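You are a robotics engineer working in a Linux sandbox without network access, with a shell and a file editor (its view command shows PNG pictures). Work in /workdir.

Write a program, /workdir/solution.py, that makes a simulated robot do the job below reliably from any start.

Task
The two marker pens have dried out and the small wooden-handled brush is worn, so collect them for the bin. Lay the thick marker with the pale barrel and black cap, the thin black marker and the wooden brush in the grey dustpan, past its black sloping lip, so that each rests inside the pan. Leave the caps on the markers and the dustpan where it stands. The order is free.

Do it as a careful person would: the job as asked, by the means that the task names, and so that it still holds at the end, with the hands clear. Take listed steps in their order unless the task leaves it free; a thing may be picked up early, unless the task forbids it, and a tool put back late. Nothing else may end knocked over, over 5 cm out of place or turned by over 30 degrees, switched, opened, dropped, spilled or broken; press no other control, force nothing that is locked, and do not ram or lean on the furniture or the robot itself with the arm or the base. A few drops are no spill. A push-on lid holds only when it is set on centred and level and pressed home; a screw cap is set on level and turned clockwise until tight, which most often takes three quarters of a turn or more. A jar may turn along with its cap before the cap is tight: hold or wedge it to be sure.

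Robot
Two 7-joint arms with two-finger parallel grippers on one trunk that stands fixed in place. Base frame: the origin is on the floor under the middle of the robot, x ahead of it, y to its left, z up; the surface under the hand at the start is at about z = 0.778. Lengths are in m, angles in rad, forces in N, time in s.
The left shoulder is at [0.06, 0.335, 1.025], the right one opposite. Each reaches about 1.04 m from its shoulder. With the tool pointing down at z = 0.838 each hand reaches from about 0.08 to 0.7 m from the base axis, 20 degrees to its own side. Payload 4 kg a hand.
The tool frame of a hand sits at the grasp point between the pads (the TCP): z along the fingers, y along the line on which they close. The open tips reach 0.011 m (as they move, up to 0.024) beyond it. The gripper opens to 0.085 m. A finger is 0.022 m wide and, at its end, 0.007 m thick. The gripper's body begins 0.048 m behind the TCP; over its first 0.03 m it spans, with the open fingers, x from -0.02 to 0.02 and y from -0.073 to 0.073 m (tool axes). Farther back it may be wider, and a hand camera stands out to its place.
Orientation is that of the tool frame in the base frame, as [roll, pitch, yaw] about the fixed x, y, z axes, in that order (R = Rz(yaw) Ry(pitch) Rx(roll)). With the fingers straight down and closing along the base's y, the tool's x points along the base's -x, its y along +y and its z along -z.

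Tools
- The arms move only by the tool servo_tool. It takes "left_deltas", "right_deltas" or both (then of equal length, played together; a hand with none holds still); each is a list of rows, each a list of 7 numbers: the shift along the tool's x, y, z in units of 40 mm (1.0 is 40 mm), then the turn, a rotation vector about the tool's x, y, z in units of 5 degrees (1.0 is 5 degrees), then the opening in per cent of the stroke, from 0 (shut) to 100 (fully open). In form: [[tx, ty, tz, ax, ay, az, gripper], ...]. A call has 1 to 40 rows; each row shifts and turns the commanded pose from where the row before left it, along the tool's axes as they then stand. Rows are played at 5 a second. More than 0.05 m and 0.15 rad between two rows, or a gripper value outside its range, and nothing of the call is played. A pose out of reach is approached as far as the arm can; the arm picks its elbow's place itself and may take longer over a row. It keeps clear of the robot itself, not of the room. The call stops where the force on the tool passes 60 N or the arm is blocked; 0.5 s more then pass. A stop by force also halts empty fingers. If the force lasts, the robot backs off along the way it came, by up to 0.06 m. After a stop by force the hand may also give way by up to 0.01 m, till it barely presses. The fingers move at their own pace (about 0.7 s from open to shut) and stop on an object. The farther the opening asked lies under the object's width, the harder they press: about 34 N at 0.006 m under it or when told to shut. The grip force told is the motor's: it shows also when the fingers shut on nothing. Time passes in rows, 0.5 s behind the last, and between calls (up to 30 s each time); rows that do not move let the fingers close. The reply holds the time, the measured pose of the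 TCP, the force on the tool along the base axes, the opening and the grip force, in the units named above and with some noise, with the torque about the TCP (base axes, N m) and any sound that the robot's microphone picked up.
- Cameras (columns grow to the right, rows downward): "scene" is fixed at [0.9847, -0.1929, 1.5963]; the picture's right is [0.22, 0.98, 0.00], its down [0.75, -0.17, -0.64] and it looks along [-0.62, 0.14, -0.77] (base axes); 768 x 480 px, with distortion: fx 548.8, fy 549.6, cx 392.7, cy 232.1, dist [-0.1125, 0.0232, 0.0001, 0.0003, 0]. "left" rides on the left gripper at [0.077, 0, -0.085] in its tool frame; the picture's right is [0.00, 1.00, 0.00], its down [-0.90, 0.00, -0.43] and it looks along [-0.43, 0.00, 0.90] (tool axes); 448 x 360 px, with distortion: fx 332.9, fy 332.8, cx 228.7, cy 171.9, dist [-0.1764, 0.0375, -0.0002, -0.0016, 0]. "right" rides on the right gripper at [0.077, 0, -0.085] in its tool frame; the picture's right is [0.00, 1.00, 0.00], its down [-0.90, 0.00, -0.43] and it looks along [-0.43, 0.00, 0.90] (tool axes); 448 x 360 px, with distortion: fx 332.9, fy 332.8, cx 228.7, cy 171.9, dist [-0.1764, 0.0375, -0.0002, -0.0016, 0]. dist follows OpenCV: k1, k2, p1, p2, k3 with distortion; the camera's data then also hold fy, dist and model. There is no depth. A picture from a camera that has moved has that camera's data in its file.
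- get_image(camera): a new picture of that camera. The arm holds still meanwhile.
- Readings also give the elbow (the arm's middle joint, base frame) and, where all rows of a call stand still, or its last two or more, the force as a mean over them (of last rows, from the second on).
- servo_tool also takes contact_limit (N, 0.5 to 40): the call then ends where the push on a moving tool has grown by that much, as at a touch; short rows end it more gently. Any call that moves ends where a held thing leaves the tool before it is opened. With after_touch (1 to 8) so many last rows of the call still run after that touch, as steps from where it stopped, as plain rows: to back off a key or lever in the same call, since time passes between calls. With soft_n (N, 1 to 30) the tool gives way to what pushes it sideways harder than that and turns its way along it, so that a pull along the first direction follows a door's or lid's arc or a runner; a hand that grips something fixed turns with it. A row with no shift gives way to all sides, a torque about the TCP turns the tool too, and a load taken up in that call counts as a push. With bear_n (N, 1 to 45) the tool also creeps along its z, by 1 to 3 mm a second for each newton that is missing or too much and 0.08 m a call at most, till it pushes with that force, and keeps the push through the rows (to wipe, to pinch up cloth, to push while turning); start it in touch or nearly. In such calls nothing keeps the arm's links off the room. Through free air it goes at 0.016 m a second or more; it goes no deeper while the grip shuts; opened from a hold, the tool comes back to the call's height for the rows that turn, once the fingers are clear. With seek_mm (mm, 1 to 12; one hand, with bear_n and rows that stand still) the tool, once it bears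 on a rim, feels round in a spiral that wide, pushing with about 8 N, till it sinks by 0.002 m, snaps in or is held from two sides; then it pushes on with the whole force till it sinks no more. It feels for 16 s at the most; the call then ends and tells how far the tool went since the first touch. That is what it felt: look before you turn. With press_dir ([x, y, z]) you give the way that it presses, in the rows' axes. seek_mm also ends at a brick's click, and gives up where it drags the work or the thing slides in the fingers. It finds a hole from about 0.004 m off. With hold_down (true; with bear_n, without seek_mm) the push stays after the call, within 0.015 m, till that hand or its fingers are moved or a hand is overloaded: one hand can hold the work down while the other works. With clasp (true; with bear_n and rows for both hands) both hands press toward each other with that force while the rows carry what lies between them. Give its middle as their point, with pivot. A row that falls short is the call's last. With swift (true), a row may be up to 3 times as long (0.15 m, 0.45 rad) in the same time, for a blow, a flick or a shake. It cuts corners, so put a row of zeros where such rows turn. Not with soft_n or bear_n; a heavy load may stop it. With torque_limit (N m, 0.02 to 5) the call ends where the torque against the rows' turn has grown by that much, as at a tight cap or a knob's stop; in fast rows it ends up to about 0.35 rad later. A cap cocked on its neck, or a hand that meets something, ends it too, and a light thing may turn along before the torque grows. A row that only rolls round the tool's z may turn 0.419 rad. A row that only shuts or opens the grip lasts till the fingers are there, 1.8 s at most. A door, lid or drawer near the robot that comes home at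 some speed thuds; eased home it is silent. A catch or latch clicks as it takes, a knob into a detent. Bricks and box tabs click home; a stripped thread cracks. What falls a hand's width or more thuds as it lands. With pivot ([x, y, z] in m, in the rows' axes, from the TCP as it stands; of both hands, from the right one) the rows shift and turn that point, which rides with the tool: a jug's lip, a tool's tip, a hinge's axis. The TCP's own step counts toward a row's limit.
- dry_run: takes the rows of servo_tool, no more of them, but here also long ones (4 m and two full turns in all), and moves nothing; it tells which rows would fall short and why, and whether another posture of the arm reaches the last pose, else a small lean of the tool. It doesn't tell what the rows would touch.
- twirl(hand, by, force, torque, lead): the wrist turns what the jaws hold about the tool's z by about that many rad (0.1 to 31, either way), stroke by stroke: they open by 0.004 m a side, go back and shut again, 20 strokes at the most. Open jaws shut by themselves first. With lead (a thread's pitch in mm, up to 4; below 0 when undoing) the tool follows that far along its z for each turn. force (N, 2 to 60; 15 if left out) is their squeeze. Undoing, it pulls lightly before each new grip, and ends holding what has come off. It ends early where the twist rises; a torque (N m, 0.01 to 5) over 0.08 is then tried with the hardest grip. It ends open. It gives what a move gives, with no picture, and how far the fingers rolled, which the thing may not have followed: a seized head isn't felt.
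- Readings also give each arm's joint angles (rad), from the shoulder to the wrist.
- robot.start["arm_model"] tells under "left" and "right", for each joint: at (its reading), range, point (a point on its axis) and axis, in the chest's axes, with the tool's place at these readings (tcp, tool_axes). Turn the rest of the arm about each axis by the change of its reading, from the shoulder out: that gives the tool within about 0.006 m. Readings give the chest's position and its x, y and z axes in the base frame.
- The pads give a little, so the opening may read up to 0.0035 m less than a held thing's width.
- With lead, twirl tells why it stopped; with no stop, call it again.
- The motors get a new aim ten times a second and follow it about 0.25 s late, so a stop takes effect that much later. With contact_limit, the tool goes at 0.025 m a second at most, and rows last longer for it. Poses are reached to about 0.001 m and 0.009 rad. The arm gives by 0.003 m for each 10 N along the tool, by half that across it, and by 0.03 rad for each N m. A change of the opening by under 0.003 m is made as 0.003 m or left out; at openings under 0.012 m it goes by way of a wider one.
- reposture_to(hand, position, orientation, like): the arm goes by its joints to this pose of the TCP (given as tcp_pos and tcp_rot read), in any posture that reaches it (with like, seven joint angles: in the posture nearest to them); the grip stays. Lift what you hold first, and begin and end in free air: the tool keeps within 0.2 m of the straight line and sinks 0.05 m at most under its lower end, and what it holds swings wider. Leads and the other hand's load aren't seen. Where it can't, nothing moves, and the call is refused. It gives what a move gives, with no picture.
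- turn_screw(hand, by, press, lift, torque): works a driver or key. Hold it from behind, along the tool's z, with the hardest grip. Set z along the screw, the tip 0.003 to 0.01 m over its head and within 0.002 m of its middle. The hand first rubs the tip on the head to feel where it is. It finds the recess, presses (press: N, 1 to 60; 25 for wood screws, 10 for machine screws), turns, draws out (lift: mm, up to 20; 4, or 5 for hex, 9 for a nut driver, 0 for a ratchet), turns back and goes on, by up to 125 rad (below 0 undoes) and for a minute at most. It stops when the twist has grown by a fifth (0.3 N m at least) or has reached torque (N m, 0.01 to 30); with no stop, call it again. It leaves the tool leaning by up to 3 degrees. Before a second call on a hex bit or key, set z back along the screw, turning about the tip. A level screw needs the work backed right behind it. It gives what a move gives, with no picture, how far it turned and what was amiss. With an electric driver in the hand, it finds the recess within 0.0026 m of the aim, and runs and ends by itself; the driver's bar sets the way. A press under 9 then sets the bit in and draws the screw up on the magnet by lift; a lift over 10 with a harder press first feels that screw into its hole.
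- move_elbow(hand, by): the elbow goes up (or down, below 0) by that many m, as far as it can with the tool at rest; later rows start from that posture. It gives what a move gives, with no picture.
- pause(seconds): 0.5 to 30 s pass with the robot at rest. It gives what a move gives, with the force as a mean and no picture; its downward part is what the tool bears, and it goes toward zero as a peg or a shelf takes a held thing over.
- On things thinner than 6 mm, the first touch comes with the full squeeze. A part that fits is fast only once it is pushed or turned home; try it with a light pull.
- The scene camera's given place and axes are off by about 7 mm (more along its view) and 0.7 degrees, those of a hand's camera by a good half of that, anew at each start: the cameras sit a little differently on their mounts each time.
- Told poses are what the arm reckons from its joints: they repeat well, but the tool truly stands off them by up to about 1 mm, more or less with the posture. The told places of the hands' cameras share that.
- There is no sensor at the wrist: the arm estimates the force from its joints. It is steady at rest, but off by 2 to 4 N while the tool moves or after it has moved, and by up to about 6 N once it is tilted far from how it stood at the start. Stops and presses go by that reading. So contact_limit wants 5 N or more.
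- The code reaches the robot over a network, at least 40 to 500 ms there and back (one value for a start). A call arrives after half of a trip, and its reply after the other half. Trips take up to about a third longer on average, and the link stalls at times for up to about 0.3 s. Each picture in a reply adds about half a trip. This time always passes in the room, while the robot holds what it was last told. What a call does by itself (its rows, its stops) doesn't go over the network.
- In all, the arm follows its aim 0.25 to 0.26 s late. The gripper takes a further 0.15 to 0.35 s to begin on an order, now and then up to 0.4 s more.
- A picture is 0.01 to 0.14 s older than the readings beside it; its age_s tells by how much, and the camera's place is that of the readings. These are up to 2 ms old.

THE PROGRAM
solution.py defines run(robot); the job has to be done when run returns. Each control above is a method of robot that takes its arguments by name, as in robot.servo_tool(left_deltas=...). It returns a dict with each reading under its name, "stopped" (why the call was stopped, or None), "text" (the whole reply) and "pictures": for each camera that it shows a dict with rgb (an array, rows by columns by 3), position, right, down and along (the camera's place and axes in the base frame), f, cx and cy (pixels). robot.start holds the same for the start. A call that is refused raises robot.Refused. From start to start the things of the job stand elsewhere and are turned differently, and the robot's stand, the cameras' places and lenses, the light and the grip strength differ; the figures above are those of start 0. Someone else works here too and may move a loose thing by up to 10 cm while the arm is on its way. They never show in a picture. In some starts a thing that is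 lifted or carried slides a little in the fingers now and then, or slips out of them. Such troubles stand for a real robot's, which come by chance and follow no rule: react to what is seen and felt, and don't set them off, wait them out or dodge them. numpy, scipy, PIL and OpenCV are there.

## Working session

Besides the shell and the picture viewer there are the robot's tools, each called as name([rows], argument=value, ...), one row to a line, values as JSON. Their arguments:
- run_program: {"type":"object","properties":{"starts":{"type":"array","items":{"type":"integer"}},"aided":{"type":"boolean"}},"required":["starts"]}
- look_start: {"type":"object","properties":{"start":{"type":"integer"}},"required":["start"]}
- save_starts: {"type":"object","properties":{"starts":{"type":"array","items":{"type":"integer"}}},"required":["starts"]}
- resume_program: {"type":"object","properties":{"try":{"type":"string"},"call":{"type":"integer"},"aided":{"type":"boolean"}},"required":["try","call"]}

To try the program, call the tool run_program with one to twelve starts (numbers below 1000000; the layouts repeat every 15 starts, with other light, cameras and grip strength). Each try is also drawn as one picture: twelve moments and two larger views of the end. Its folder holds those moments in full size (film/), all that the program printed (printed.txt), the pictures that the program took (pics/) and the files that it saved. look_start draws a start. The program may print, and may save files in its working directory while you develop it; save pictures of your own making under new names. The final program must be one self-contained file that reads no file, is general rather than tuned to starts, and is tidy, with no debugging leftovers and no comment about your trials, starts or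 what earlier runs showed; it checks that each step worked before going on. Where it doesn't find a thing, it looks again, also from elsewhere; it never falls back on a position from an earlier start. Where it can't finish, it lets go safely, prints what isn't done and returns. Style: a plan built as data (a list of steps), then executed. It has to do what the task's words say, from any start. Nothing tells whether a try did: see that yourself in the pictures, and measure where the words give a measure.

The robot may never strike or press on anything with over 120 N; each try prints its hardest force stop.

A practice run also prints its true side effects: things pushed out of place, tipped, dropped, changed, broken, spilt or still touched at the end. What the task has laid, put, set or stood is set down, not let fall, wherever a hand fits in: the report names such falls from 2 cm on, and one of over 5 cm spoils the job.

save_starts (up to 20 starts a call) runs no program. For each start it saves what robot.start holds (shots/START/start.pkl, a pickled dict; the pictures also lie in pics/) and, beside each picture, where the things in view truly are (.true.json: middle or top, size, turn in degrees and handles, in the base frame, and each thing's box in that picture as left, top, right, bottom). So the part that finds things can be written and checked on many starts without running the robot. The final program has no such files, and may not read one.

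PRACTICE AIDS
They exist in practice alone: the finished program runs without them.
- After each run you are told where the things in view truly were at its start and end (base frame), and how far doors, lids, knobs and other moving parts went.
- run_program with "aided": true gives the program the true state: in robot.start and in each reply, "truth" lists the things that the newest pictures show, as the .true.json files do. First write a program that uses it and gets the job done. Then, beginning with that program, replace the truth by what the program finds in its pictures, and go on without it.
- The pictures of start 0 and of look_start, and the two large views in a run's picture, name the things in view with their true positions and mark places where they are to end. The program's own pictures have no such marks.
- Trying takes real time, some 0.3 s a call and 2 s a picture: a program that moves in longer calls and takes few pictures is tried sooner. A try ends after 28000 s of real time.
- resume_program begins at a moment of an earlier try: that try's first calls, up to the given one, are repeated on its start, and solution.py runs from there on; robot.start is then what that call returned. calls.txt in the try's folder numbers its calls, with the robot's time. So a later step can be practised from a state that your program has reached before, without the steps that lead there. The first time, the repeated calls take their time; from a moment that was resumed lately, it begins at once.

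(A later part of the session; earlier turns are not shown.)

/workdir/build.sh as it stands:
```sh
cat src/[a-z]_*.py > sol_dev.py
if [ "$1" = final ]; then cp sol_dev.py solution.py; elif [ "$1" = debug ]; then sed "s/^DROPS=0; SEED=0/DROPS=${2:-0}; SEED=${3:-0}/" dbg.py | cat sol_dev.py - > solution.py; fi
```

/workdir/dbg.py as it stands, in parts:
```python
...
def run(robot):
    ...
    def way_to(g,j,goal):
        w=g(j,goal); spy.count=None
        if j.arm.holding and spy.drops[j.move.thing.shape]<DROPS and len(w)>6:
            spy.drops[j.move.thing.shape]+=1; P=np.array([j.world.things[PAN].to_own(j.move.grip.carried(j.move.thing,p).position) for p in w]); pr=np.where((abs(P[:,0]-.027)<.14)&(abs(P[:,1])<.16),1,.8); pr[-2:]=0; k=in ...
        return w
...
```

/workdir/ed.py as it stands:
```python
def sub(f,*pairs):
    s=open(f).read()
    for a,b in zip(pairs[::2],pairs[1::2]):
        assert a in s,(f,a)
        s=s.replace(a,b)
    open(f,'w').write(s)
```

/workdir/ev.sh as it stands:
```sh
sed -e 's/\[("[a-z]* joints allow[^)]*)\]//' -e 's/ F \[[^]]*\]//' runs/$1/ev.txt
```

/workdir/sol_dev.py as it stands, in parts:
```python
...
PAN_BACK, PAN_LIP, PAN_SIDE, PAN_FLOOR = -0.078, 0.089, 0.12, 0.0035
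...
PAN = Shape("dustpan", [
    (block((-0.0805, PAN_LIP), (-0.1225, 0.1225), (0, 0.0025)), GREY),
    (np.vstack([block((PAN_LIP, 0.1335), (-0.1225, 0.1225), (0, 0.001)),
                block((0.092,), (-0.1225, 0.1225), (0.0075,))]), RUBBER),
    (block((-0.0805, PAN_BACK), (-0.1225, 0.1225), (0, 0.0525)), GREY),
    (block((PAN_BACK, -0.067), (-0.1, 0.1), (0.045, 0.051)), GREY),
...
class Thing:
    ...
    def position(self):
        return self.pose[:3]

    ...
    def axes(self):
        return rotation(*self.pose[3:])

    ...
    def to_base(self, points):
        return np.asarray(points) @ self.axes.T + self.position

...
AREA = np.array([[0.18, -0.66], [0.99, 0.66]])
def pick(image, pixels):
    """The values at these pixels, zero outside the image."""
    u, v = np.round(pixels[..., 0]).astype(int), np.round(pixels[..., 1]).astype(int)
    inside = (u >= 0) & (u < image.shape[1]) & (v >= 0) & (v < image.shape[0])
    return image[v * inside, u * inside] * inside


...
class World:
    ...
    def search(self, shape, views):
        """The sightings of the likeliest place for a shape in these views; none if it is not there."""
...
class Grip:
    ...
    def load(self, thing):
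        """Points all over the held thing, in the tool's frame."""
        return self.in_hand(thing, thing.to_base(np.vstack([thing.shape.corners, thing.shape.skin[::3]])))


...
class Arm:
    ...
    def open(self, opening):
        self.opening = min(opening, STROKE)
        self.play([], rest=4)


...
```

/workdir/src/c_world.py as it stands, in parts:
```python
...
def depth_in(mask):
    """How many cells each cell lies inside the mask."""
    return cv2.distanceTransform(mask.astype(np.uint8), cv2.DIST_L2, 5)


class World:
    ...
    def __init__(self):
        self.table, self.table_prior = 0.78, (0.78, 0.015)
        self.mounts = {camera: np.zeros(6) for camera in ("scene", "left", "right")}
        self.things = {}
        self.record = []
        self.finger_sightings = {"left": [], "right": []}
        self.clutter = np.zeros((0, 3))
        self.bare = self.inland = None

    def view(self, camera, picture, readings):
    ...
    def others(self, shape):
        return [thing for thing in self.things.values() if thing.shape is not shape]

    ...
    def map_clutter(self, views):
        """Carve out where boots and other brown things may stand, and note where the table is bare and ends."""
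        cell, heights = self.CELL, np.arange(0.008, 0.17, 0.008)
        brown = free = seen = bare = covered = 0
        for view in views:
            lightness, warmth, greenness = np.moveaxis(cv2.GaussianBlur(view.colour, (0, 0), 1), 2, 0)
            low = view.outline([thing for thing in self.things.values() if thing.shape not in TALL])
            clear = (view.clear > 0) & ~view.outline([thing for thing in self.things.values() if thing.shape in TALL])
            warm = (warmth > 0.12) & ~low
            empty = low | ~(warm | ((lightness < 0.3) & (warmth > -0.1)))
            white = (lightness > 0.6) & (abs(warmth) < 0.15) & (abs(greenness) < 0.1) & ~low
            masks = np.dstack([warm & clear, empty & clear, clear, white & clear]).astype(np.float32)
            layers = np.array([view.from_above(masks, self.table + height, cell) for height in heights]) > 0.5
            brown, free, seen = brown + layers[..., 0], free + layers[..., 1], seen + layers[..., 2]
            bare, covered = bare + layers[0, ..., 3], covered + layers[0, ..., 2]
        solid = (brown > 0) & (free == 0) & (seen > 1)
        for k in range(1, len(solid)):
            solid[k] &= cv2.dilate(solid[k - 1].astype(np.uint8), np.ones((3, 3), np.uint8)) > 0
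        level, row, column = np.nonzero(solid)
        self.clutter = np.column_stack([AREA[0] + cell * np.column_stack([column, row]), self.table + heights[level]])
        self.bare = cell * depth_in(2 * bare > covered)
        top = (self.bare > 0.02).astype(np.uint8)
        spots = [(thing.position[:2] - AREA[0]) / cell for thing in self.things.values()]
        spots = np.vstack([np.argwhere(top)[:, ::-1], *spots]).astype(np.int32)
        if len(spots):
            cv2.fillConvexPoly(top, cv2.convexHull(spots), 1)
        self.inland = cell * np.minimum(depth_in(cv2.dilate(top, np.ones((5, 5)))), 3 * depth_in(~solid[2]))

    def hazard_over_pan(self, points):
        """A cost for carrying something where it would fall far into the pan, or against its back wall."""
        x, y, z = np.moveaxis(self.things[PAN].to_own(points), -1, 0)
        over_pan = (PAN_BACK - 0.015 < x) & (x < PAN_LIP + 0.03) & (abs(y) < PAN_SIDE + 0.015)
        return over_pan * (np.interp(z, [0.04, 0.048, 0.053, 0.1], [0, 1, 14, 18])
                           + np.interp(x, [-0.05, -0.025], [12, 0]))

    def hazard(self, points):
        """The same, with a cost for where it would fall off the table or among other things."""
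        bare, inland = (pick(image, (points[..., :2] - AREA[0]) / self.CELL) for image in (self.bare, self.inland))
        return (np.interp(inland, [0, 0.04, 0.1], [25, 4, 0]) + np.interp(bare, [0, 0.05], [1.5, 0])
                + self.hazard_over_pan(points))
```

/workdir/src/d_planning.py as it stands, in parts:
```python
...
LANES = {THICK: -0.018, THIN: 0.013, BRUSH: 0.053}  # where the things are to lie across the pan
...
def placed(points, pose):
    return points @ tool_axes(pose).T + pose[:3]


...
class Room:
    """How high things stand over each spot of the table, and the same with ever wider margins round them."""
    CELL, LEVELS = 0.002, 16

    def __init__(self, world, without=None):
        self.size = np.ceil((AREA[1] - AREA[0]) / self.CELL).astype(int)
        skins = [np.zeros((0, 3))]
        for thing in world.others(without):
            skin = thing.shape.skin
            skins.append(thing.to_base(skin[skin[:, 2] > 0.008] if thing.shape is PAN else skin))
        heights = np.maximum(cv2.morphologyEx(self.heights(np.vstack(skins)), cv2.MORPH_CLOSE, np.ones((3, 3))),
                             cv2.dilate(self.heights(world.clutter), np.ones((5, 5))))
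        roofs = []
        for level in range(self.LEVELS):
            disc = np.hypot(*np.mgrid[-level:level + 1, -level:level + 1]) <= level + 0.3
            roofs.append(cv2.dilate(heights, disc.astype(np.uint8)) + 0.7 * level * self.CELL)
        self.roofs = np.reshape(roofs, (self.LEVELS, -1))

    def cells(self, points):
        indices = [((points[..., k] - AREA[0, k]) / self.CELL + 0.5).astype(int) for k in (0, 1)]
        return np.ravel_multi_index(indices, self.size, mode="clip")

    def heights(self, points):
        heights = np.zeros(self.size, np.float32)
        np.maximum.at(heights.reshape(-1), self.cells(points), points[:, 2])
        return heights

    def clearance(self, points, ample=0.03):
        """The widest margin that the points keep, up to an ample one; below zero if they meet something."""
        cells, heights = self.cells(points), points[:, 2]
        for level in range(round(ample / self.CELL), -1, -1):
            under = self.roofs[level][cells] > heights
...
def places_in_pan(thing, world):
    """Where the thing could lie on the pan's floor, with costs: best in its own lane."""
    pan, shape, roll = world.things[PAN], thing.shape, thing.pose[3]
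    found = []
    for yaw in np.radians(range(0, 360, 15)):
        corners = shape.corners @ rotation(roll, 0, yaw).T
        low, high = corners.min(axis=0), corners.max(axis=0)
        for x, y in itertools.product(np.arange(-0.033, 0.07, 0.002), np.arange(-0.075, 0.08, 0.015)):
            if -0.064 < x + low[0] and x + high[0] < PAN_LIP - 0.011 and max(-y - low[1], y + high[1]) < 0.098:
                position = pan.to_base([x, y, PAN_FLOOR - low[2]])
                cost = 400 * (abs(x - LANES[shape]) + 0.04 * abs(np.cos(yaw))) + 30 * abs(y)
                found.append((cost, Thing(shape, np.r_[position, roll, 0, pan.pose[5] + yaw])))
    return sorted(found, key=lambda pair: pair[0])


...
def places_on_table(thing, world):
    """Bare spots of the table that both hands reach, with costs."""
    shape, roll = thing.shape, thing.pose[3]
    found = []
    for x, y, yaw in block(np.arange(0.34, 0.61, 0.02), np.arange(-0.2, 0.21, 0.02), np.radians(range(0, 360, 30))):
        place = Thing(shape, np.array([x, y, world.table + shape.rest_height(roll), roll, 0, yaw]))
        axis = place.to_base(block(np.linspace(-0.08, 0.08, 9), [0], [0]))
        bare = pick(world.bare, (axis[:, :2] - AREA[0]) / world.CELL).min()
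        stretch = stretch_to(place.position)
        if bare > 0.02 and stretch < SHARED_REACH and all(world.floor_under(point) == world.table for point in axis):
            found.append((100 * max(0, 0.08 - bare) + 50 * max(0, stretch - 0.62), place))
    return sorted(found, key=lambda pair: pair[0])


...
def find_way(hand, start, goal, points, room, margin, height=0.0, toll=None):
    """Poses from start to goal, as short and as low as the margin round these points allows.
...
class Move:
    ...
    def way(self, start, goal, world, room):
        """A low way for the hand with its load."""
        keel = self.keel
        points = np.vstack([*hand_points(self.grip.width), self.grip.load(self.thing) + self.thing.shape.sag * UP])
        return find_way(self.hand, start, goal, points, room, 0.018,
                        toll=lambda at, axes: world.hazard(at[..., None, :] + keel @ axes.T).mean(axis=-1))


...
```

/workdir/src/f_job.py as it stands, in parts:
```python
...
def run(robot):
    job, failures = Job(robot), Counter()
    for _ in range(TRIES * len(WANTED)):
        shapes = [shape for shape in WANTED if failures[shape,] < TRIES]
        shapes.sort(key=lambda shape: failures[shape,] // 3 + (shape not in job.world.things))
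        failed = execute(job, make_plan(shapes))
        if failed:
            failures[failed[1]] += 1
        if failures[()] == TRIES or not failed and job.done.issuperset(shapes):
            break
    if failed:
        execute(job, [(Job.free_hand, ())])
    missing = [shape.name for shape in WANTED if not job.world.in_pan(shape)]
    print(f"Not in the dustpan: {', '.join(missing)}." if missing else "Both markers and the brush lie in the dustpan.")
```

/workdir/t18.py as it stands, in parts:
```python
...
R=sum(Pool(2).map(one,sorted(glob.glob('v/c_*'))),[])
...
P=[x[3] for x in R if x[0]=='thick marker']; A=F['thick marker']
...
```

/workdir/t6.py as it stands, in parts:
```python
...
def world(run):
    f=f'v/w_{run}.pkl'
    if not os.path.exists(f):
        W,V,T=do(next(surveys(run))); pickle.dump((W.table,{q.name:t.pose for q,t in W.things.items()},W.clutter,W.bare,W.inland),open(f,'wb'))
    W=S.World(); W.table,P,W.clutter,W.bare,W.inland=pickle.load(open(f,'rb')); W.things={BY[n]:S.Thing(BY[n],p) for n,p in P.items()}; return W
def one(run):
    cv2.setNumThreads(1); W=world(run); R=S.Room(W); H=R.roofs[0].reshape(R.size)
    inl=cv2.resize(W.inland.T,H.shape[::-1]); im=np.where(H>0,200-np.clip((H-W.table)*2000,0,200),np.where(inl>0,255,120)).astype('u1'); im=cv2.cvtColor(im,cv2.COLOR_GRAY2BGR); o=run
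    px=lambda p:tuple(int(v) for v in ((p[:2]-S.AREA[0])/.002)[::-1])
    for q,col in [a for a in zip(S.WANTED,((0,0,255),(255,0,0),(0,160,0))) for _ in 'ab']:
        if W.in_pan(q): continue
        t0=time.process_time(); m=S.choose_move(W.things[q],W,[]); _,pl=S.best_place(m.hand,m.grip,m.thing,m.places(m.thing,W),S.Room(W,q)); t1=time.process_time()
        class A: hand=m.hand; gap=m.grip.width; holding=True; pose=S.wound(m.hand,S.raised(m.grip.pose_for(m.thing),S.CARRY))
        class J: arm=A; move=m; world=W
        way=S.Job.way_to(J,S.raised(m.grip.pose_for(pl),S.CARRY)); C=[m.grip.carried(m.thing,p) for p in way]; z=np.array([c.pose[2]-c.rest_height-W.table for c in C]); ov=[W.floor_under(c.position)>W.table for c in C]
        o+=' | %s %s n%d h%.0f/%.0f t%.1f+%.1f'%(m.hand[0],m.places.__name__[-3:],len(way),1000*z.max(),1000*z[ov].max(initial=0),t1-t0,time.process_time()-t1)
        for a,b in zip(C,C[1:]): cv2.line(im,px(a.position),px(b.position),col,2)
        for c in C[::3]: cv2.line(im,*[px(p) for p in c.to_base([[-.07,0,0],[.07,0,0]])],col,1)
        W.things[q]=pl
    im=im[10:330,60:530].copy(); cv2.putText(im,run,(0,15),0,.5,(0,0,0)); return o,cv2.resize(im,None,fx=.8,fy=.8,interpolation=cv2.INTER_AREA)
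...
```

```bash
cd /workdir && cat > t20.py <<'EOF'
import pickle,sys,glob,numpy as np
for run in sorted(sum((glob.glob('runs/'+a) for a in sys.argv[1:]),[])):
    L=pickle.load(open(run+'/log.pkl','rb')); last={}
    for i,(n,k,r) in enumerate(L):
        for t in r.get('truth',[]):
            if t['name'] in('dustpan','mobile phone','earbud case','drinking bottle','vacuum flask') and 'centre' in t:
                p=np.array(t['centre'][:2]); o=last.get(t['name'])
                if o is None: last[t['name']]=p
                elif np.linalg.norm(p-o)>.0012:
                    h='left' if 'left_deltas' in k else 'right'; print(run,i,r.get('time_s'),t['name'],np.round(1000*(p-o)),n,r.get(h+'_tcp_pos'),r.get(h+'_grip_width')); last[t['name']]=p
EOF
python t20.py '022*' '012*'; sh ev.sh 022_start147 | awk '$1>=100 && $1<=200' | grep -v "look" | sed -e 's/ q \[[^]]*\]//' | cut -c1-100 | grep -A12 "CARRY"
```

```text
runs/022_start147 62 128.9 dustpan [ 1. -2.] servo_tool [0.4531, -0.3736, 0.8043] 0.0164
 109.1 CARRY thin marker call 54
 113.0      servo r 15 [0.5562, -0.1482, 0.8402] g 0.0096 41.1  
 113.0       held [-57.  -0.  21.] pitch -1 height 46
 117.2      servo r 16 [0.6603, -0.4113, 0.866] g 0.0096 41.3  
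 117.2       held [-57.  -0.  22.] pitch -2 height 71
 121.0      servo r 14 [0.4529, -0.3738, 0.8353] g 0.0096 40.6  
 121.0       held [-57.  -0.  22.] pitch -1 height 40
 121.0 SET_DOWN thin marker call 61
 127.1      servo r 28 [0.4531, -0.3736, 0.8041] g 0.0096 40.4 stopped in row 25 (right hand): the f
 127.1       held [-57.  -0.  21.] pitch -1 height 10
 128.9      servo r 4 [0.4531, -0.3736, 0.8043] g 0.0164 0.0  
 131.1      servo r 8 [0.453, -0.3739, 0.8694] g 0.0164 0.0  
 131.1 CONFIRM thin marker call 64
--
 168.1 CARRY brush call 80
 171.8      servo r 14 [0.5843, -0.2219, 0.8401] g 0.0316 41.3  
 171.8       held [-17.   0.  12.] pitch 0 height 54
 175.3      servo r 13 [0.5479, -0.435, 0.8463] g 0.0316 40.8  
 175.3       held [-18.  -1.  12.] pitch 0 height 60
 178.4      servo r 11 [0.4019, -0.3989, 0.8351] g 0.0316 40.4  
 178.4       held [-18.  -0.  12.] pitch 0 height 49
 178.4 SET_DOWN brush call 87
 184.2      servo r 28 [0.4025, -0.3981, 0.8048] g 0.0316 40.8 stopped in row 23 (right hand): the f
 184.2       held [-18.   1.  13.] pitch 0 height 18
 186.0      servo r 4 [0.4021, -0.3983, 0.8049] g 0.0384 0.0  
 188.2      servo r 8 [0.4025, -0.3989, 0.87] g 0.0384 0.1  
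 188.2 CONFIRM brush call 90
```

```bash
cd /workdir && cat > t21.py <<'EOF'
import pickle,sys,glob,re,numpy as np
from scipy.spatial.transform import Rotation as Ro
for run in sorted(glob.glob('runs/0*')):
    try:
        if 'left the tool' not in open(run+'/printed.txt').read(): continue
        L=pickle.load(open(run+'/log.pkl','rb'))
    except Exception: continue
    for i,(n,k,r) in enumerate(L):
        m=re.search(r'row (\d+) \((\w+) hand\): the held',r.get('stopped') or '')
        if not m: continue
        row,h=int(m[1]),m[2]
        j=max(j for j in range(i) if h+'_tcp_pos' in L[j][2]); q=L[j][2]; p=np.array(q[h+'_tcp_pos']); R=Ro.from_euler('xyz',q[h+'_tcp_rot']).as_matrix()
        T=[t for t in q['truth'] if t['name'] in('thin marker','thick marker','suede brush')]
        if not T: continue
        t=min(T,key=lambda t:np.linalg.norm(t['centre']-p)); rel=(t['centre']-p)@R; P=[p+R@rel]
        for a in k[h+'_deltas']:
            p=p+R@np.array(a[:3])*.04; R=R@Ro.from_rotvec(np.radians(5*np.array(a[3:6]))).as_matrix(); P.append(p+R@rel)
        E=[u for _,_,rr in L[i+1:i+14] for u in rr.get('truth',[]) if u['name']==t['name']]
        if not E: continue
        e=np.array(E[-1]['centre']); P=np.array(P); y=np.radians(E[-1]['yaw']); perp=np.array([np.cos(y),np.sin(y),0])
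        a=max(row-2,1); v=(P[a]-P[a-1])*5
        print(run[5:],t['name'][:5],'row',row,'of',len(P)-1,'v_perp %.0f v %.0f'%(1000*v@perp,1000*np.linalg.norm(v)),'perp from rows -0..-4',[int(1000*(e-P[max(row-b,0)])@perp) for b in range(5)],'dist',[int(1000*np.linalg.norm((e-P[max(row-b,0)])[:2])) for b in range(5)])
EOF
python t21.py 2>&1 | cut -c1-200
```

```text
009_start104 thin  row 16 of 16 v_perp -20 v 93 perp from rows -0..-4 [24, 24, 20, 16, 12] dist [44, 44, 27, 16, 21]
009_start108 thin  row 8 of 14 v_perp 30 v 98 perp from rows -0..-4 [-15, -9, -3, 2, 8] dist [50, 29, 9, 9, 29]
009_start109 thin  row 9 of 17 v_perp 77 v 79 perp from rows -0..-4 [74, 90, 105, 121, 136] dist [77, 91, 106, 121, 136]
009_start109 thin  row 7 of 12 v_perp 76 v 93 perp from rows -0..-4 [-27, -12, 2, 17, 33] dist [41, 23, 9, 17, 35]
011_start105 suede row 13 of 13 v_perp 45 v 99 perp from rows -0..-4 [-23, -23, -14, -5, 3] dist [24, 24, 19, 30, 47]
011_start105 suede row 12 of 12 v_perp -5 v 5 perp from rows -0..-4 [-4, -4, -5, -6, -7] dist [7, 7, 7, 8, 8]
011_start107 thick row 6 of 12 v_perp 12 v 98 perp from rows -0..-4 [24, 27, 29, 31, 34] dist [43, 31, 29, 38, 53]
011_start108 thick row 5 of 12 v_perp -58 v 96 perp from rows -0..-4 [64, 52, 40, 29, 17] dist [70, 54, 40, 33, 35]
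011_start108 thin  row 12 of 14 v_perp -67 v 105 perp from rows -0..-4 [37, 24, 11, -2, -15] dist [60, 38, 17, 3, 24]
011_start109 thin  row 10 of 13 v_perp -108 v 111 perp from rows -0..-4 [54, 43, 32, 10, -10] dist [54, 43, 32, 15, 18]
012_start107 suede row 9 of 13 v_perp -121 v 124 perp from rows -0..-4 [70, 46, 22, -1, -25] dist [70, 48, 27, 21, 35]
012_start107 suede row 7 of 9 v_perp -32 v 76 perp from rows -0..-4 [20, 0, -6, -12, -33] dist [34, 20, 9, 14, 35]
012_start109 thin  row 7 of 14 v_perp 3 v 130 perp from rows -0..-4 [35, 36, 37, 38, 24] dist [88, 65, 46, 38, 28]
012_start109 suede row 14 of 15 v_perp 77 v 86 perp from rows -0..-4 [-33, -17, -2, 12, 28] dist [36, 18, 4, 17, 34]
016_start120 thin  row 9 of 16 v_perp 119 v 143 perp from rows -0..-4 [-43, -13, -5, 17, 47] dist [50, 23, 6, 18, 48]
017_start130 suede row 5 of 5 v_perp -35 v 90 perp from rows -0..-4 [-9, -9, 0, -7, 1] dist [11, 11, 18, 35, 59]
022_start143 thin  row 8 of 16 v_perp 67 v 89 perp from rows -0..-4 [63, 77, 82, 95, 120] dist [127, 125, 113, 116, 138]
022_start146 thin  row 14 of 14 v_perp -103 v 140 perp from rows -0..-4 [27, 27, 6, -14, -34] dist [38, 38, 10, 18, 45]
022_start149 thin  row 5 of 12 v_perp -147 v 149 perp from rows -0..-4 [132, 103, 74, 45, 26] dist [132, 103, 74, 45, 27]
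022_start149 thin  row 1 of 23 v_perp 56 v 117 perp from rows -0..-4 [12, 23, 23, 23, 23] dist [12, 23, 23, 23, 23]
```

```bash
cd /workdir && python - <<'EOF'
from ed import sub
sub('src/d_planning.py','''    """How high things stand over each spot of the table, and the same with ever wider margins round them."""
    CELL, LEVELS = 0.002, 16
''','''    """How high things stand over each spot of the table, and the same with ever wider margins round them.

    The pan needs no wide margin: its walls are known exactly, and are to be crossed low.
    """
    CELL, LEVELS, PAN_LEVEL = 0.002, 16, 5
''','''        skins = [np.zeros((0, 3))]
        for thing in world.others(without):
            skin = thing.shape.skin
            skins.append(thing.to_base(skin[skin[:, 2] > 0.008] if thing.shape is PAN else skin))
        heights = np.maximum(cv2.morphologyEx(self.heights(np.vstack(skins)), cv2.MORPH_CLOSE, np.ones((3, 3))),
                             cv2.dilate(self.heights(world.clutter), np.ones((5, 5))))
        roofs = []
        for level in range(self.LEVELS):
            disc = np.hypot(*np.mgrid[-level:level + 1, -level:level + 1]) <= level + 0.3
            roofs.append(cv2.dilate(heights, disc.astype(np.uint8)) + 0.7 * level * self.CELL)
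        self.roofs = np.reshape(roofs, (self.LEVELS, -1))
''','''        walls, rest = np.zeros(self.size, np.float32), cv2.dilate(self.heights(world.clutter), np.ones((5, 5)))
        for thing in world.others(without):
            if thing.shape is PAN:
                walls = self.heights(thing.to_base(PAN.skin[PAN.skin[:, 2] > 0.008]))
            else:
                rest = np.maximum(rest, self.heights(thing.to_base(thing.shape.skin)))
        roofs = [np.maximum(self.grown(rest, level), self.grown(walls, min(level, self.PAN_LEVEL)))
                 for level in range(self.LEVELS)]
        self.roofs = np.reshape(roofs, (self.LEVELS, -1))
''','''        np.maximum.at(heights.reshape(-1), self.cells(points), points[:, 2])
        return heights
''','''        np.maximum.at(heights.reshape(-1), self.cells(points), points[:, 2])
        return cv2.morphologyEx(heights, cv2.MORPH_CLOSE, np.ones((3, 3)))

    def grown(self, heights, level):
        disc = np.hypot(*np.mgrid[-level:level + 1, -level:level + 1]) <= level + 0.3
        return cv2.dilate(heights, disc.astype(np.uint8)) + 0.7 * level * self.CELL
''','''        """A low way for the hand with its load."""
''','''        """A low way for the hand with its load; slow toward the table's edge, over which a fallen thing could roll."""
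''','''        return find_way(self.hand, start, goal, points, room, 0.018,
                        toll=lambda at, axes: world.hazard(at[..., None, :] + keel @ axes.T).mean(axis=-1))
''','''        way = find_way(self.hand, start, goal, points, room, 0.018,
                       toll=lambda at, axes: world.hazard(at[..., None, :] + keel @ axes.T).mean(axis=-1))
        paced = way[:1]
        for a, b in zip(way, way[1:]):
            ahead = placed(keel, a) + 7 * (b - a)[:3]
            paced += list(np.linspace(a, b, 2 if world.at(world.inland, ahead).all() else 4)[1:])
        return paced
''','bare = pick(world.bare, (axis[:, :2] - AREA[0]) / world.CELL).min()','bare = world.at(world.bare, axis).min()',
'''                cost = 400 * (abs(x - LANES[shape]) + 0.04 * abs(np.cos(yaw))) + 30 * abs(y)
''','''                shift, skew = x - LANES[shape], 0.04 * abs(np.cos(yaw))
                cost = 400 * (abs(shift) + skew) + 2000 * max(0, shift + skew - 0.009) + 30 * abs(y)
''','x + high[0] < PAN_LIP - 0.011','x + high[0] < PAN_LIP - 0.008')
sub('src/c_world.py','''        self.inland = cell * np.minimum(depth_in(cv2.dilate(top, np.ones((5, 5)))), 3 * depth_in(~solid[2]))
''','''        self.inland = cell * depth_in(cv2.dilate(top, np.ones((5, 5))))
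        self.uncluttered = cell * depth_in(~solid[2])

    def at(self, distances, points):
        """What one of the table's maps says under these points."""
        return pick(distances, (points[..., :2] - AREA[0]) / self.CELL)
''','''        bare, inland = (pick(image, (points[..., :2] - AREA[0]) / self.CELL) for image in (self.bare, self.inland))
        return (np.interp(inland, [0, 0.04, 0.1], [25, 4, 0]) + np.interp(bare, [0, 0.05], [1.5, 0])
                + self.hazard_over_pan(points))
''','''        return (np.interp(self.at(self.inland, points), [0, 0.04, 0.08, 0.14], [30, 9, 2, 0])
                + np.interp(self.at(self.uncluttered, points), [0, 0.013, 0.033], [25, 4, 0])
                + np.interp(self.at(self.bare, points), [0, 0.05], [1.5, 0]) + self.hazard_over_pan(points))
''','''        self.bare = self.inland = None
''','''        self.bare = self.inland = self.uncluttered = None  # maps: how far from anything, the table's edge, clutter
''','[0.04, 0.048, 0.053, 0.1], [0, 1, 14, 18]','[0.04, 0.05, 0.054, 0.1], [0, 1, 14, 18]')
sub('src/f_job.py','''        if failed:
            failures[failed[1]] += 1
''','''        failures[failed[1] if failed else ()] += 1
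''')
sub('t6.py',"f'v/w_{run}.pkl'","f'v/w2_{run}.pkl'",'W.bare,W.inland','W.bare,W.inland,W.uncluttered','n%d h%.0f/%.0f','n%d e%.0f h%.0f/%.0f','len(way),','len(way),1000*min(W.at(W.inland,c.position[None])[0] for c in C),')
EOF
sh build.sh; python t6.py 2>&1 | tail -16 | cut -c1-200
```

```text
011_start105 | r pan n26 e144 h43/39 t2.9+0.1 | l pan n29 e152 h43/43 t1.6+0.3 | r pan n23 e128 h46/42 t1.2+0.1
011_start106 | l pan n20 e168 h35/35 t1.0+0.3 | l pan n24 e192 h39/36 t0.6+0.2 | l pan n31 e168 h35/35 t0.9+0.3
011_start107 | l pan n22 e120 h44/44 t1.1+0.3 | l pan n32 e109 h38/37 t0.9+0.4 | l pan n21 e96 h41/41 t0.7+0.1
011_start108 | l pan n23 e152 h40/40 t1.0+0.3 | l pan n33 e133 h59/35 t0.9+0.4 | l pan n16 e128 h35/35 t0.7+0.1
011_start109 | r pan n35 e163 h46/46 t1.8+0.3 | l pan n40 e144 h73/49 t1.0+0.5 | r pan n36 e128 h40/37 t3.0+0.2
009_start110 | l pan n24 e152 h44/44 t0.9+0.1 | l pan n22 e184 h44/42 t0.8+0.3 | l pan n23 e197 h41/41 t0.9+0.3
009_start111 | l pan n23 e152 h38/36 t1.0+0.3 | l pan n28 e152 h39/36 t0.6+0.2 | l pan n20 e155 h35/35 t0.8+0.2
011_start112 | r pan n34 e166 h58/40 t1.4+0.2 | l pan n45 e158 h56/38 t0.7+0.2 | r pan n42 e141 h83/38 t2.9+0.1
011_start113 | l pan n32 e88 h51/49 t0.8+0.1 | l pan n34 e88 h54/47 t0.7+0.2 | l pan n24 e61 h53/48 t0.7+0.1
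011_start102 | r pan n38 e131 h58/43 t1.7+0.3 | r pan n50 e126 h44/40 t1.5+0.4 | r pan n37 e134 h57/44 t2.9+0.2
009_start103 | l pan n26 e144 h40/40 t1.0+0.2 | l pan n32 e128 h35/35 t0.8+0.4 | l pan n17 e144 h35/35 t0.6+0.1
009_start104 | l ble n15 e248 h35/0 t2.0+0.2 | r pan n27 e152 h108/38 t1.2+0.1 | l pan n34 e160 h76/50 t0.9+0.3 | r pan n32 e166 h98/41 t3.0+0.1
016_start120 | r pan n26 e147 h43/39 t2.8+0.1 | l pan n28 e144 h37/37 t1.5+0.2 | r pan n23 e128 h44/43 t1.3+0.1
017_start129 | l pan n24 e120 h39/36 t0.9+0.2 | l pan n32 e115 h44/35 t0.8+0.3 | l pan n19 e112 h35/35 t0.7+0.1
017_start130 | l pan n22 e152 h40/40 t0.8+0.1 | l pan n25 e184 h43/37 t0.8+0.3 | l pan n15 e205 h41/35 t0.7+0.1
017_start131 | l pan n20 e157 h35/35 t1.0+0.3 | l pan n59 e152 h41/36 t1.3+0.8 | l pan n13 e158 h35/35 t0.6+0.1
```

View /workdir/v/a.png

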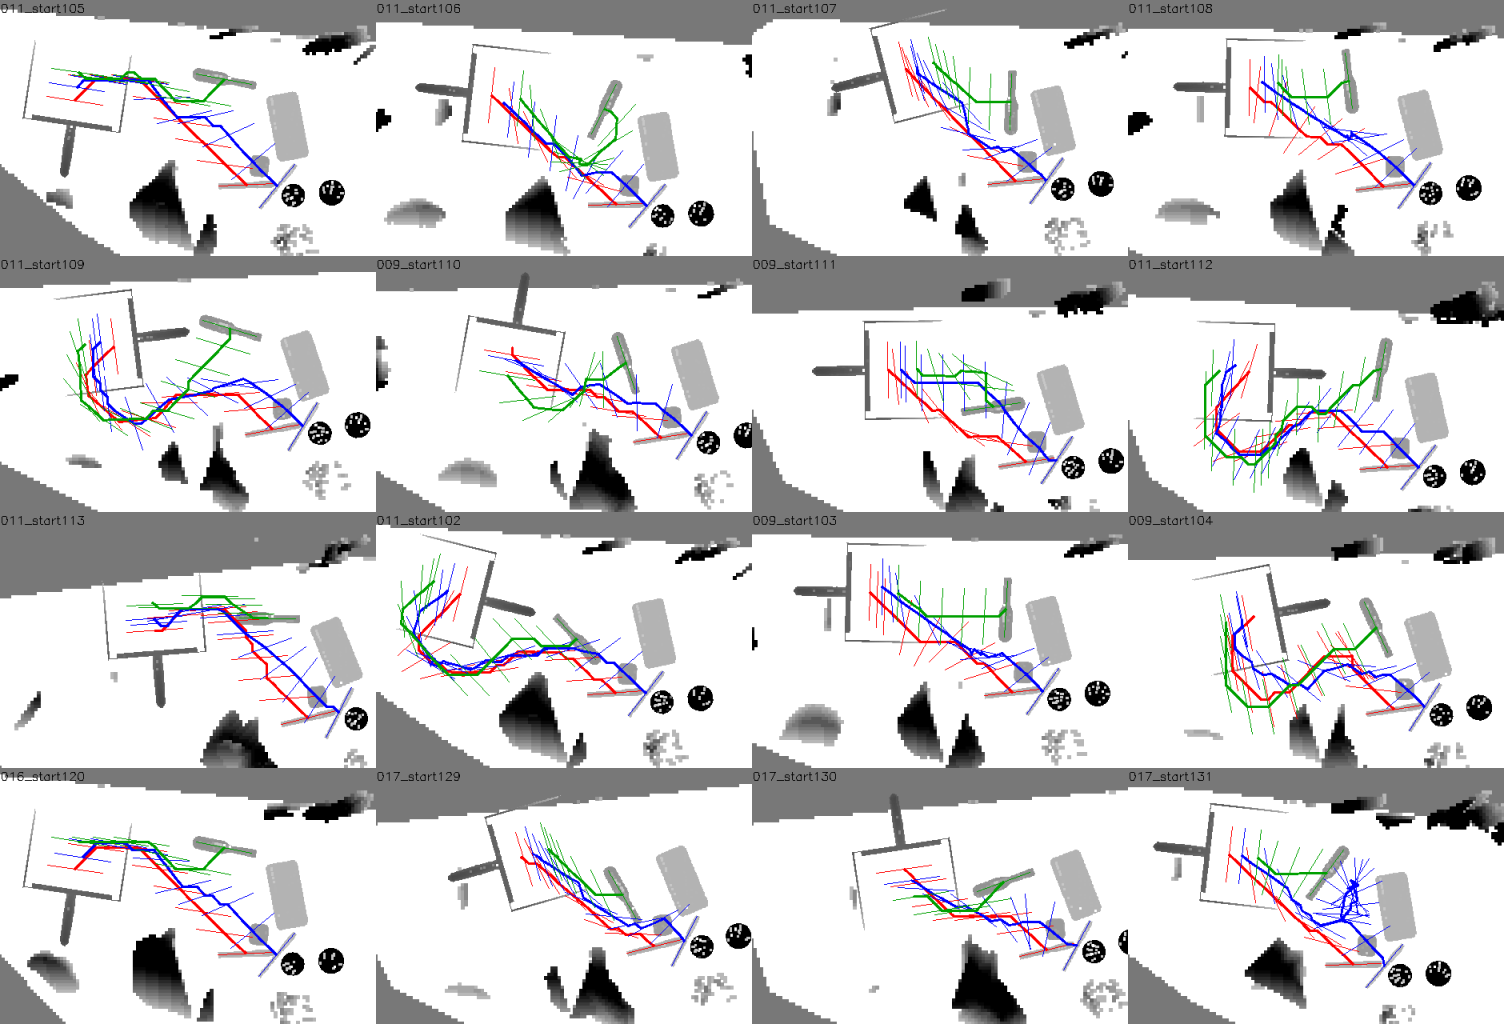

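```bash
cd /workdir && sed -i 's/<.16),1,.8)/<.2),1,.25)/' dbg.py && sh build.sh debug 2 7 && python -c "import solution"
```

```text
(no output)
```

run_program(starts=[158,150,164,154,157,162,173], aided=true)

```text
start 158: the program ran to its end; ended at 1391 s after 373 calls; force stops 0; side effects: none; picture: runs/023_start158/film.png
truly, at the start (base frame, m): thick marker middle [0.716, 0.225, 0.788], turned 14.0 degrees; dustpan top [0.479, -0.154, 0.786], turned -175.0 degrees; thin marker middle [0.706, 0.304, 0.786], turned -116.0 degrees; suede brush middle [0.466, 0.129, 0.794], turned -91.0 degrees; dustpan middle [0.517, -0.151, 0.812], turned -175.0 degrees; flask cap middle [0.688, 0.44, 0.985], turned -84.0 degrees; bottle cap middle [0.715, 0.348, 0.952], turned -84.0 degrees; mobile phone middle [0.55, 0.3, 0.785], turned -68.0 degrees; vacuum flask middle [0.688, 0.44, 0.877], turned -84.0 degrees; drinking bottle middle [0.715, 0.348, 0.866], turned -84.0 degrees; thin marker cap middle [0.661, 0.327, 0.787], turned -116.0 degrees; earbud case lid middle [0.661, 0.251, 0.798], turned to -0.0 degrees (shut 0.0, open 105.0); earbud case middle [0.661, 0.251, 0.787], turned -84.0 degrees; thick marker cap middle [0.704, 0.273, 0.789], turned 14.0 degrees
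truly, at the end (base frame, m): thick marker middle [0.498, -0.161, 0.792], turned 4.0 degrees; dustpan top [0.479, -0.154, 0.786], turned -175.0 degrees; suede brush middle [0.426, -0.161, 0.799], turned 94.0 degrees; dustpan middle [0.517, -0.151, 0.812], turned -175.0 degrees; thick marker cap middle [0.495, -0.112, 0.792], turned 4.0 degrees; flask cap middle [0.688, 0.44, 0.985], turned -84.0 degrees; top boot upper from the left pile of two middle [0.627, -0.521, 0.856]; bottom boot upper from the left pile of two middle [0.628, -0.52, 0.847]; single boot upper from beside the row middle [0.801, 0.064, 0.834]
truly, parts that move: earbud case lid turns from 0 (shut) to 105 (open) degrees: -0 at the start, -0 to -0 on the way, -0 at the end
carry: TEST DROP
carry: TEST DROP
reach: the thin marker is nowhere to be seen
carry: TEST DROP
carry: TEST DROP
reach: the thin marker is nowhere to be seen
reach: the thin marker is nowhere to be seen
reach: the thin marker is nowhere to be seen
reach: the thin marker is nowhere to be seen
reach: the thin marker is nowhere to be seen
reach: the thin marker is nowhere to be seen
reach: the thin marker is nowhere to be seen
Not in the dustpan: thin marker.

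start 150: the program ran to its end; ended at 532 s after 207 calls; force stops 0; side effects: none; picture: runs/023_start150/film.png
truly, at the start (base frame, m): thick marker middle [0.664, 0.07, 0.793], turned 2.0 degrees; dustpan top [0.437, -0.348, 0.79], turned 172.0 degrees; thin marker middle [0.67, 0.148, 0.791], turned -128.0 degrees; suede brush middle [0.399, 0.02, 0.799], turned -101.0 degrees; bottle cap middle [0.688, 0.19, 0.957], turned -95.0 degrees; flask cap middle [0.681, 0.286, 0.99], turned -95.0 degrees; mobile phone middle [0.517, 0.176, 0.79], turned -79.0 degrees; earbud case lid middle [0.615, 0.106, 0.803], turned to -0.0 degrees (shut 0.0, open 105.0); drinking bottle middle [0.688, 0.19, 0.871], turned -95.0 degrees; earbud case middle [0.615, 0.106, 0.792], turned -95.0 degrees; dustpan middle [0.474, -0.354, 0.817], turned 172.0 degrees; thin marker cap middle [0.631, 0.18, 0.792], turned -128.0 degrees; vacuum flask middle [0.681, 0.286, 0.882], turned -95.0 degrees; thick marker cap middle [0.662, 0.119, 0.794], turned 2.0 degrees; single boot upper from beside the row middle [0.714, -0.106, 0.839]; peanut middle [0.768, 0.164, 0.792], turned -65.0 degrees
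truly, at the end (base frame, m): thick marker middle [0.454, -0.359, 0.796], turned -9.0 degrees; dustpan top [0.437, -0.348, 0.79], turned 171.0 degrees; thin marker middle [0.428, -0.345, 0.795], turned -14.0 degrees; suede brush middle [0.387, -0.326, 0.803], turned -99.0 degrees; dustpan middle [0.475, -0.354, 0.817], turned 171.0 degrees; thick marker cap middle [0.462, -0.31, 0.797], turned -9.0 degrees; thin marker cap middle [0.417, -0.394, 0.794], turned -14.0 degrees; flask cap middle [0.681, 0.286, 0.99], turned -95.0 degrees; bottle cap middle [0.688, 0.19, 0.957], turned -95.0 degrees; top boot upper from the left pile of two middle [0.425, -0.642, 0.86]; bottom boot upper from the left pile of two middle [0.426, -0.643, 0.852]; tie cord middle [0.588, -0.545, 0.779]; vacuum flask middle [0.681, 0.286, 0.882], turned -95.0 degrees; drinking bottle middle [0.688, 0.19, 0.871], turned -95.0 degrees; mobile phone middle [0.517, 0.176, 0.79], turned -79.0 degrees; innermost boot upper from the row middle [0.778, -0.432, 0.83]
truly, parts that move: earbud case lid turns from 0 (shut) to 105 (open) degrees: -0 at the start, -0 to -0 on the way, -0 at the end
carry: TEST DROP
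carry: TEST DROP
carry: TEST DROP
carry: TEST DROP
Both markers and the brush lie in the dustpan.

start 164: the program ran to its end; ended at 651 s after 259 calls; force stops 0; side effects: none; picture: runs/023_start164/film.png
truly, at the start (base frame, m): thick marker middle [0.695, 0.12, 0.786], turned 8.0 degrees; dustpan top [0.466, -0.241, 0.784], turned -79.0 degrees; thin marker middle [0.693, 0.199, 0.784], turned -122.0 degrees; suede brush middle [0.489, 0.081, 0.793], turned -155.0 degrees; dustpan middle [0.458, -0.204, 0.811], turned -79.0 degrees; flask cap middle [0.688, 0.336, 0.983], turned -89.0 degrees; bottle cap middle [0.706, 0.242, 0.951], turned -89.0 degrees; mobile phone middle [0.537, 0.209, 0.784], turned -73.0 degrees; vacuum flask middle [0.688, 0.336, 0.876], turned -89.0 degrees; drinking bottle middle [0.706, 0.242, 0.865], turned -89.0 degrees; thin marker cap middle [0.65, 0.226, 0.786], turned -122.0 degrees; earbud case lid middle [0.643, 0.15, 0.797], turned to -0.0 degrees (shut 0.0, open 105.0); earbud case middle [0.643, 0.15, 0.785], turned -89.0 degrees; single boot upper from beside the row middle [0.764, -0.049, 0.832]; thick marker cap middle [0.688, 0.169, 0.788], turned 8.0 degrees; tie cord middle [0.687, -0.5, 0.772]
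truly, at the end (base frame, m): thick marker middle [0.459, -0.225, 0.79], turned -78.0 degrees; dustpan top [0.466, -0.241, 0.784], turned -79.0 degrees; thin marker middle [0.476, -0.254, 0.788], turned -79.0 degrees; suede brush middle [0.491, -0.29, 0.797], turned -169.0 degrees; dustpan middle [0.458, -0.204, 0.811], turned -79.0 degrees; thick marker cap middle [0.507, -0.217, 0.79], turned -78.0 degrees; thin marker cap middle [0.427, -0.265, 0.788], turned -79.0 degrees; single boot upper from beside the row middle [0.764, -0.049, 0.832]; top boot upper from the left pile of two middle [0.535, -0.614, 0.854]; tie cord middle [0.687, -0.5, 0.772]; bottom boot upper from the left pile of two middle [0.536, -0.614, 0.845]
truly, parts that move: earbud case lid turns from 0 (shut) to 105 (open) degrees: -0 at the start, -0 to -0 on the way, -0 at the end
carry: TEST DROP
carry: TEST DROP
carry: TEST DROP
carry: TEST DROP
carry: TEST DROP
carry: TEST DROP
Both markers and the brush lie in the dustpan.

start 154: the program ran to its end; ended at 606 s after 233 calls; force stops 0; side effects: none; picture: runs/023_start154/film.png
truly, at the start (base frame, m): thick marker middle [0.635, 0.137, 0.784], turned 10.0 degrees; dustpan top [0.413, -0.273, 0.782], turned -83.0 degrees; thin marker middle [0.63, 0.215, 0.782], turned -120.0 degrees; suede brush middle [0.382, 0.036, 0.791], turned -107.0 degrees; bottle cap middle [0.643, 0.259, 0.949], turned -87.0 degrees; flask cap middle [0.622, 0.353, 0.981], turned -87.0 degrees; drinking bottle middle [0.643, 0.259, 0.863], turned -87.0 degrees; mobile phone middle [0.474, 0.222, 0.782], turned -71.0 degrees; vacuum flask middle [0.622, 0.353, 0.874], turned -87.0 degrees; earbud case lid middle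 [0.582, 0.166, 0.795], turned to -0.0 degrees (shut 0.0, open 105.0); thin marker cap middle [0.587, 0.241, 0.784], turned -120.0 degrees; earbud case middle [0.582, 0.165, 0.783], turned -87.0 degrees; thick marker cap middle [0.626, 0.185, 0.786], turned 10.0 degrees; dustpan middle [0.409, -0.235, 0.808], turned -83.0 degrees; single boot upper from beside the row middle [0.709, -0.03, 0.83]; peanut middle [0.725, 0.244, 0.783], turned -57.0 degrees
truly, at the end (base frame, m): thick marker middle [0.407, -0.259, 0.788], turned 98.0 degrees; dustpan top [0.413, -0.273, 0.782], turned -83.0 degrees; thin marker middle [0.393, -0.29, 0.786], turned 97.0 degrees; suede brush middle [0.421, -0.326, 0.795], turned -173.0 degrees; dustpan middle [0.409, -0.235, 0.808], turned -83.0 degrees; thick marker cap middle [0.456, -0.252, 0.789], turned 97.0 degrees; thin marker cap middle [0.443, -0.283, 0.786], turned 97.0 degrees; top boot upper from the left pile of two middle [0.496, -0.602, 0.852]; bottom boot upper from the left pile of two middle [0.497, -0.602, 0.843]; tie cord middle [0.644, -0.483, 0.77]; flask cap middle [0.622, 0.353, 0.981], turned -87.0 degrees; single boot upper from beside the row middle [0.72, -0.035, 0.83]
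truly, parts that move: earbud case lid turns from 0 (shut) to 105 (open) degrees: -0 at the start, -0 to -0 on the way, -0 at the end
carry: TEST DROP
carry: TEST DROP
carry: TEST DROP
carry: TEST DROP
carry: TEST DROP
Both markers and the brush lie in the dustpan.

start 157: the program ran to its end; ended at 607 s after 231 calls; force stops 0; side effects: none; picture: runs/023_start157/film.png
truly, at the start (base frame, m): thick marker middle [0.729, 0.105, 0.788], turned 4.0 degrees; dustpan top [0.489, -0.255, 0.786], turned -92.0 degrees; thin marker middle [0.733, 0.184, 0.786], turned -126.0 degrees; suede brush middle [0.485, 0.093, 0.795], turned 170.0 degrees; dustpan middle [0.49, -0.217, 0.813], turned -92.0 degrees; mobile phone middle [0.579, 0.207, 0.786], turned -78.0 degrees; bottle cap middle [0.75, 0.226, 0.953], turned -94.0 degrees; flask cap middle [0.739, 0.321, 0.985], turned -94.0 degrees; earbud case lid middle [0.679, 0.139, 0.799], turned to -0.0 degrees (shut 0.0, open 105.0); earbud case middle [0.679, 0.139, 0.787], turned -94.0 degrees; drinking bottle middle [0.75, 0.226, 0.867], turned -94.0 degrees; thin marker cap middle [0.692, 0.214, 0.788], turned -126.0 degrees; vacuum flask middle [0.739, 0.321, 0.878], turned -94.0 degrees; thick marker cap middle [0.725, 0.154, 0.79], turned 4.0 degrees
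truly, at the end (base frame, m): thick marker middle [0.497, -0.239, 0.792], turned 88.0 degrees; dustpan top [0.49, -0.255, 0.786], turned -92.0 degrees; thin marker middle [0.494, -0.27, 0.79], turned -92.0 degrees; suede brush middle [0.505, -0.311, 0.799], turned 178.0 degrees; dustpan middle [0.491, -0.217, 0.813], turned -92.0 degrees; thick marker cap middle [0.447, -0.236, 0.793], turned 88.0 degrees; thin marker cap middle [0.444, -0.27, 0.79], turned -92.0 degrees; top boot upper from the left pile of two middle [0.512, -0.614, 0.856]; tie cord middle [0.672, -0.512, 0.774]; bottom boot upper from the left pile of two middle [0.513, -0.615, 0.847]; single boot upper from beside the row middle [0.785, -0.068, 0.834]; innermost boot upper from the row middle [0.858, -0.393, 0.826]; second boot upper from the row middle [0.869, -0.394, 0.837]
truly, parts that move: earbud case lid turns from 0 (shut) to 105 (open) degrees: -0 at the start, -0 to -0 on the way, -0 at the end
carry: TEST DROP
carry: TEST DROP
carry: TEST DROP
carry: TEST DROP
carry: TEST DROP
Both markers and the brush lie in the dustpan.

start 162: the program ran to its end; ended at 997 s after 348 calls; force stops 0; side effects: none; picture: runs/023_start162/film.png
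truly, at the start (base frame, m): thick marker middle [0.654, 0.053, 0.786], turned 4.0 degrees; dustpan top [0.402, -0.342, 0.783], turned -104.0 degrees; thin marker middle [0.658, 0.131, 0.784], turned -126.0 degrees; suede brush middle [0.518, -0.039, 0.792], turned 43.0 degrees; flask cap middle [0.664, 0.269, 0.983], turned -93.0 degrees; bottle cap middle [0.675, 0.174, 0.95], turned -93.0 degrees; vacuum flask middle [0.664, 0.269, 0.875], turned -93.0 degrees; drinking bottle middle [0.675, 0.174, 0.864], turned -93.0 degrees; mobile phone middle [0.504, 0.154, 0.783], turned -77.0 degrees; thin marker cap middle [0.617, 0.162, 0.785], turned -126.0 degrees; earbud case lid middle [0.604, 0.087, 0.796], turned to -0.0 degrees (shut 0.0, open 105.0); earbud case middle [0.604, 0.087, 0.785], turned -93.0 degrees; thick marker cap middle [0.651, 0.102, 0.787], turned 4.0 degrees; dustpan middle [0.411, -0.305, 0.81], turned -104.0 degrees; peanut middle [0.759, 0.211, 0.785], turned 46.0 degrees; peanut middle [0.755, 0.15, 0.785], turned -63.0 degrees
truly, at the end (base frame, m): thick marker middle [0.427, -0.33, 0.789], turned -103.0 degrees; dustpan top [0.402, -0.342, 0.783], turned -104.0 degrees; thin marker middle [0.395, -0.353, 0.788], turned 77.0 degrees; suede brush middle [0.387, -0.395, 0.796], turned -14.0 degrees; dustpan middle [0.412, -0.305, 0.81], turned -104.0 degrees; thick marker cap middle [0.379, -0.318, 0.791], turned -103.0 degrees; thin marker cap middle [0.444, -0.366, 0.789], turned 77.0 degrees; top boot upper from the left pile of two middle [0.438, -0.667, 0.853]; bottom boot upper from the left pile of two middle [0.439, -0.667, 0.845]; tie cord middle [0.598, -0.565, 0.772]; single boot upper from beside the row middle [0.71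, -0.121, 0.832]; innermost boot upper from the row middle [0.784, -0.445, 0.823]; second boot upper from the row middle [0.794, -0.446, 0.834]
truly, parts that move: earbud case lid turns from 0 (shut) to 105 (open) degrees: -0 at the start, -0 to -0 on the way, -0 at the end
reach: the thick marker is nowhere to be seen
carry: TEST DROP
carry: TEST DROP
carry: TEST DROP
carry: TEST DROP
carry: TEST DROP
carry: TEST DROP
grip: something near the brush has been moved
Both markers and the brush lie in the dustpan.

start 173: the program ran to its end; ended at 1358 s after 396 calls; force stops 0; side effects: marker thick was dropped, not set down; thick marker was let fall 73 cm into its place; picture: runs/023_start173/film.png
truly, at the start (base frame, m): thick marker middle [0.716, 0.225, 0.778], turned 14.0 degrees; dustpan top [0.479, -0.154, 0.775], turned -175.0 degrees; thin marker middle [0.706, 0.303, 0.776], turned -116.0 degrees; suede brush middle [0.466, 0.128, 0.784], turned -91.0 degrees; mobile phone middle [0.55, 0.299, 0.775], turned -68.0 degrees; bottle cap middle [0.716, 0.348, 0.942], turned -84.0 degrees; flask cap middle [0.689, 0.44, 0.975], turned -84.0 degrees; earbud case lid middle [0.661, 0.251, 0.788], turned to -0.0 degrees (shut 0.0, open 105.0); drinking bottle middle [0.716, 0.348, 0.856], turned -84.0 degrees; thin marker cap middle [0.661, 0.326, 0.777], turned -116.0 degrees; earbud case middle [0.661, 0.25, 0.777], turned -84.0 degrees; vacuum flask middle [0.689, 0.44, 0.867], turned -84.0 degrees; dustpan middle [0.517, -0.151, 0.802], turned -175.0 degrees; thick marker cap middle [0.704, 0.273, 0.779], turned 14.0 degrees; peanut middle [0.799, 0.339, 0.777], turned -53.0 degrees; peanut middle [0.792, 0.399, 0.777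], turned 56.0 degrees
truly, at the end (base frame, m): dustpan top [0.479, -0.154, 0.775], turned -175.0 degrees; thin marker middle [0.481, -0.161, 0.779], turned 2.0 degrees; suede brush middle [0.424, -0.159, 0.788], turned -86.0 degrees; dustpan middle [0.517, -0.151, 0.802], turned -175.0 degrees; thin marker cap middle [0.481, -0.11, 0.779], turned 2.0 degrees; flask cap middle [0.689, 0.44, 0.975], turned -84.0 degrees; top boot upper from the left pile of two middle [0.626, -0.521, 0.845]; bottom boot upper from the left pile of two middle [0.627, -0.521, 0.837]; single boot upper from beside the row middle [0.801, 0.064, 0.824]
truly, parts that move: earbud case lid turns from 0 (shut) to 105 (open) degrees: -0 at the start, -0 to -0 on the way, -0 at the end
carry: TEST DROP
carry: TEST DROP
reach: the thick marker is nowhere to be seen
carry: TEST DROP
carry: TEST DROP
carry: TEST DROP
reach: the thick marker is nowhere to be seen
reach: the thick marker is nowhere to be seen
reach: the thick marker is nowhere to be seen
reach: the thick marker is nowhere to be seen
reach: the thick marker is nowhere to be seen
reach: the thick marker is nowhere to be seen
Not in the dustpan: thick marker.
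```

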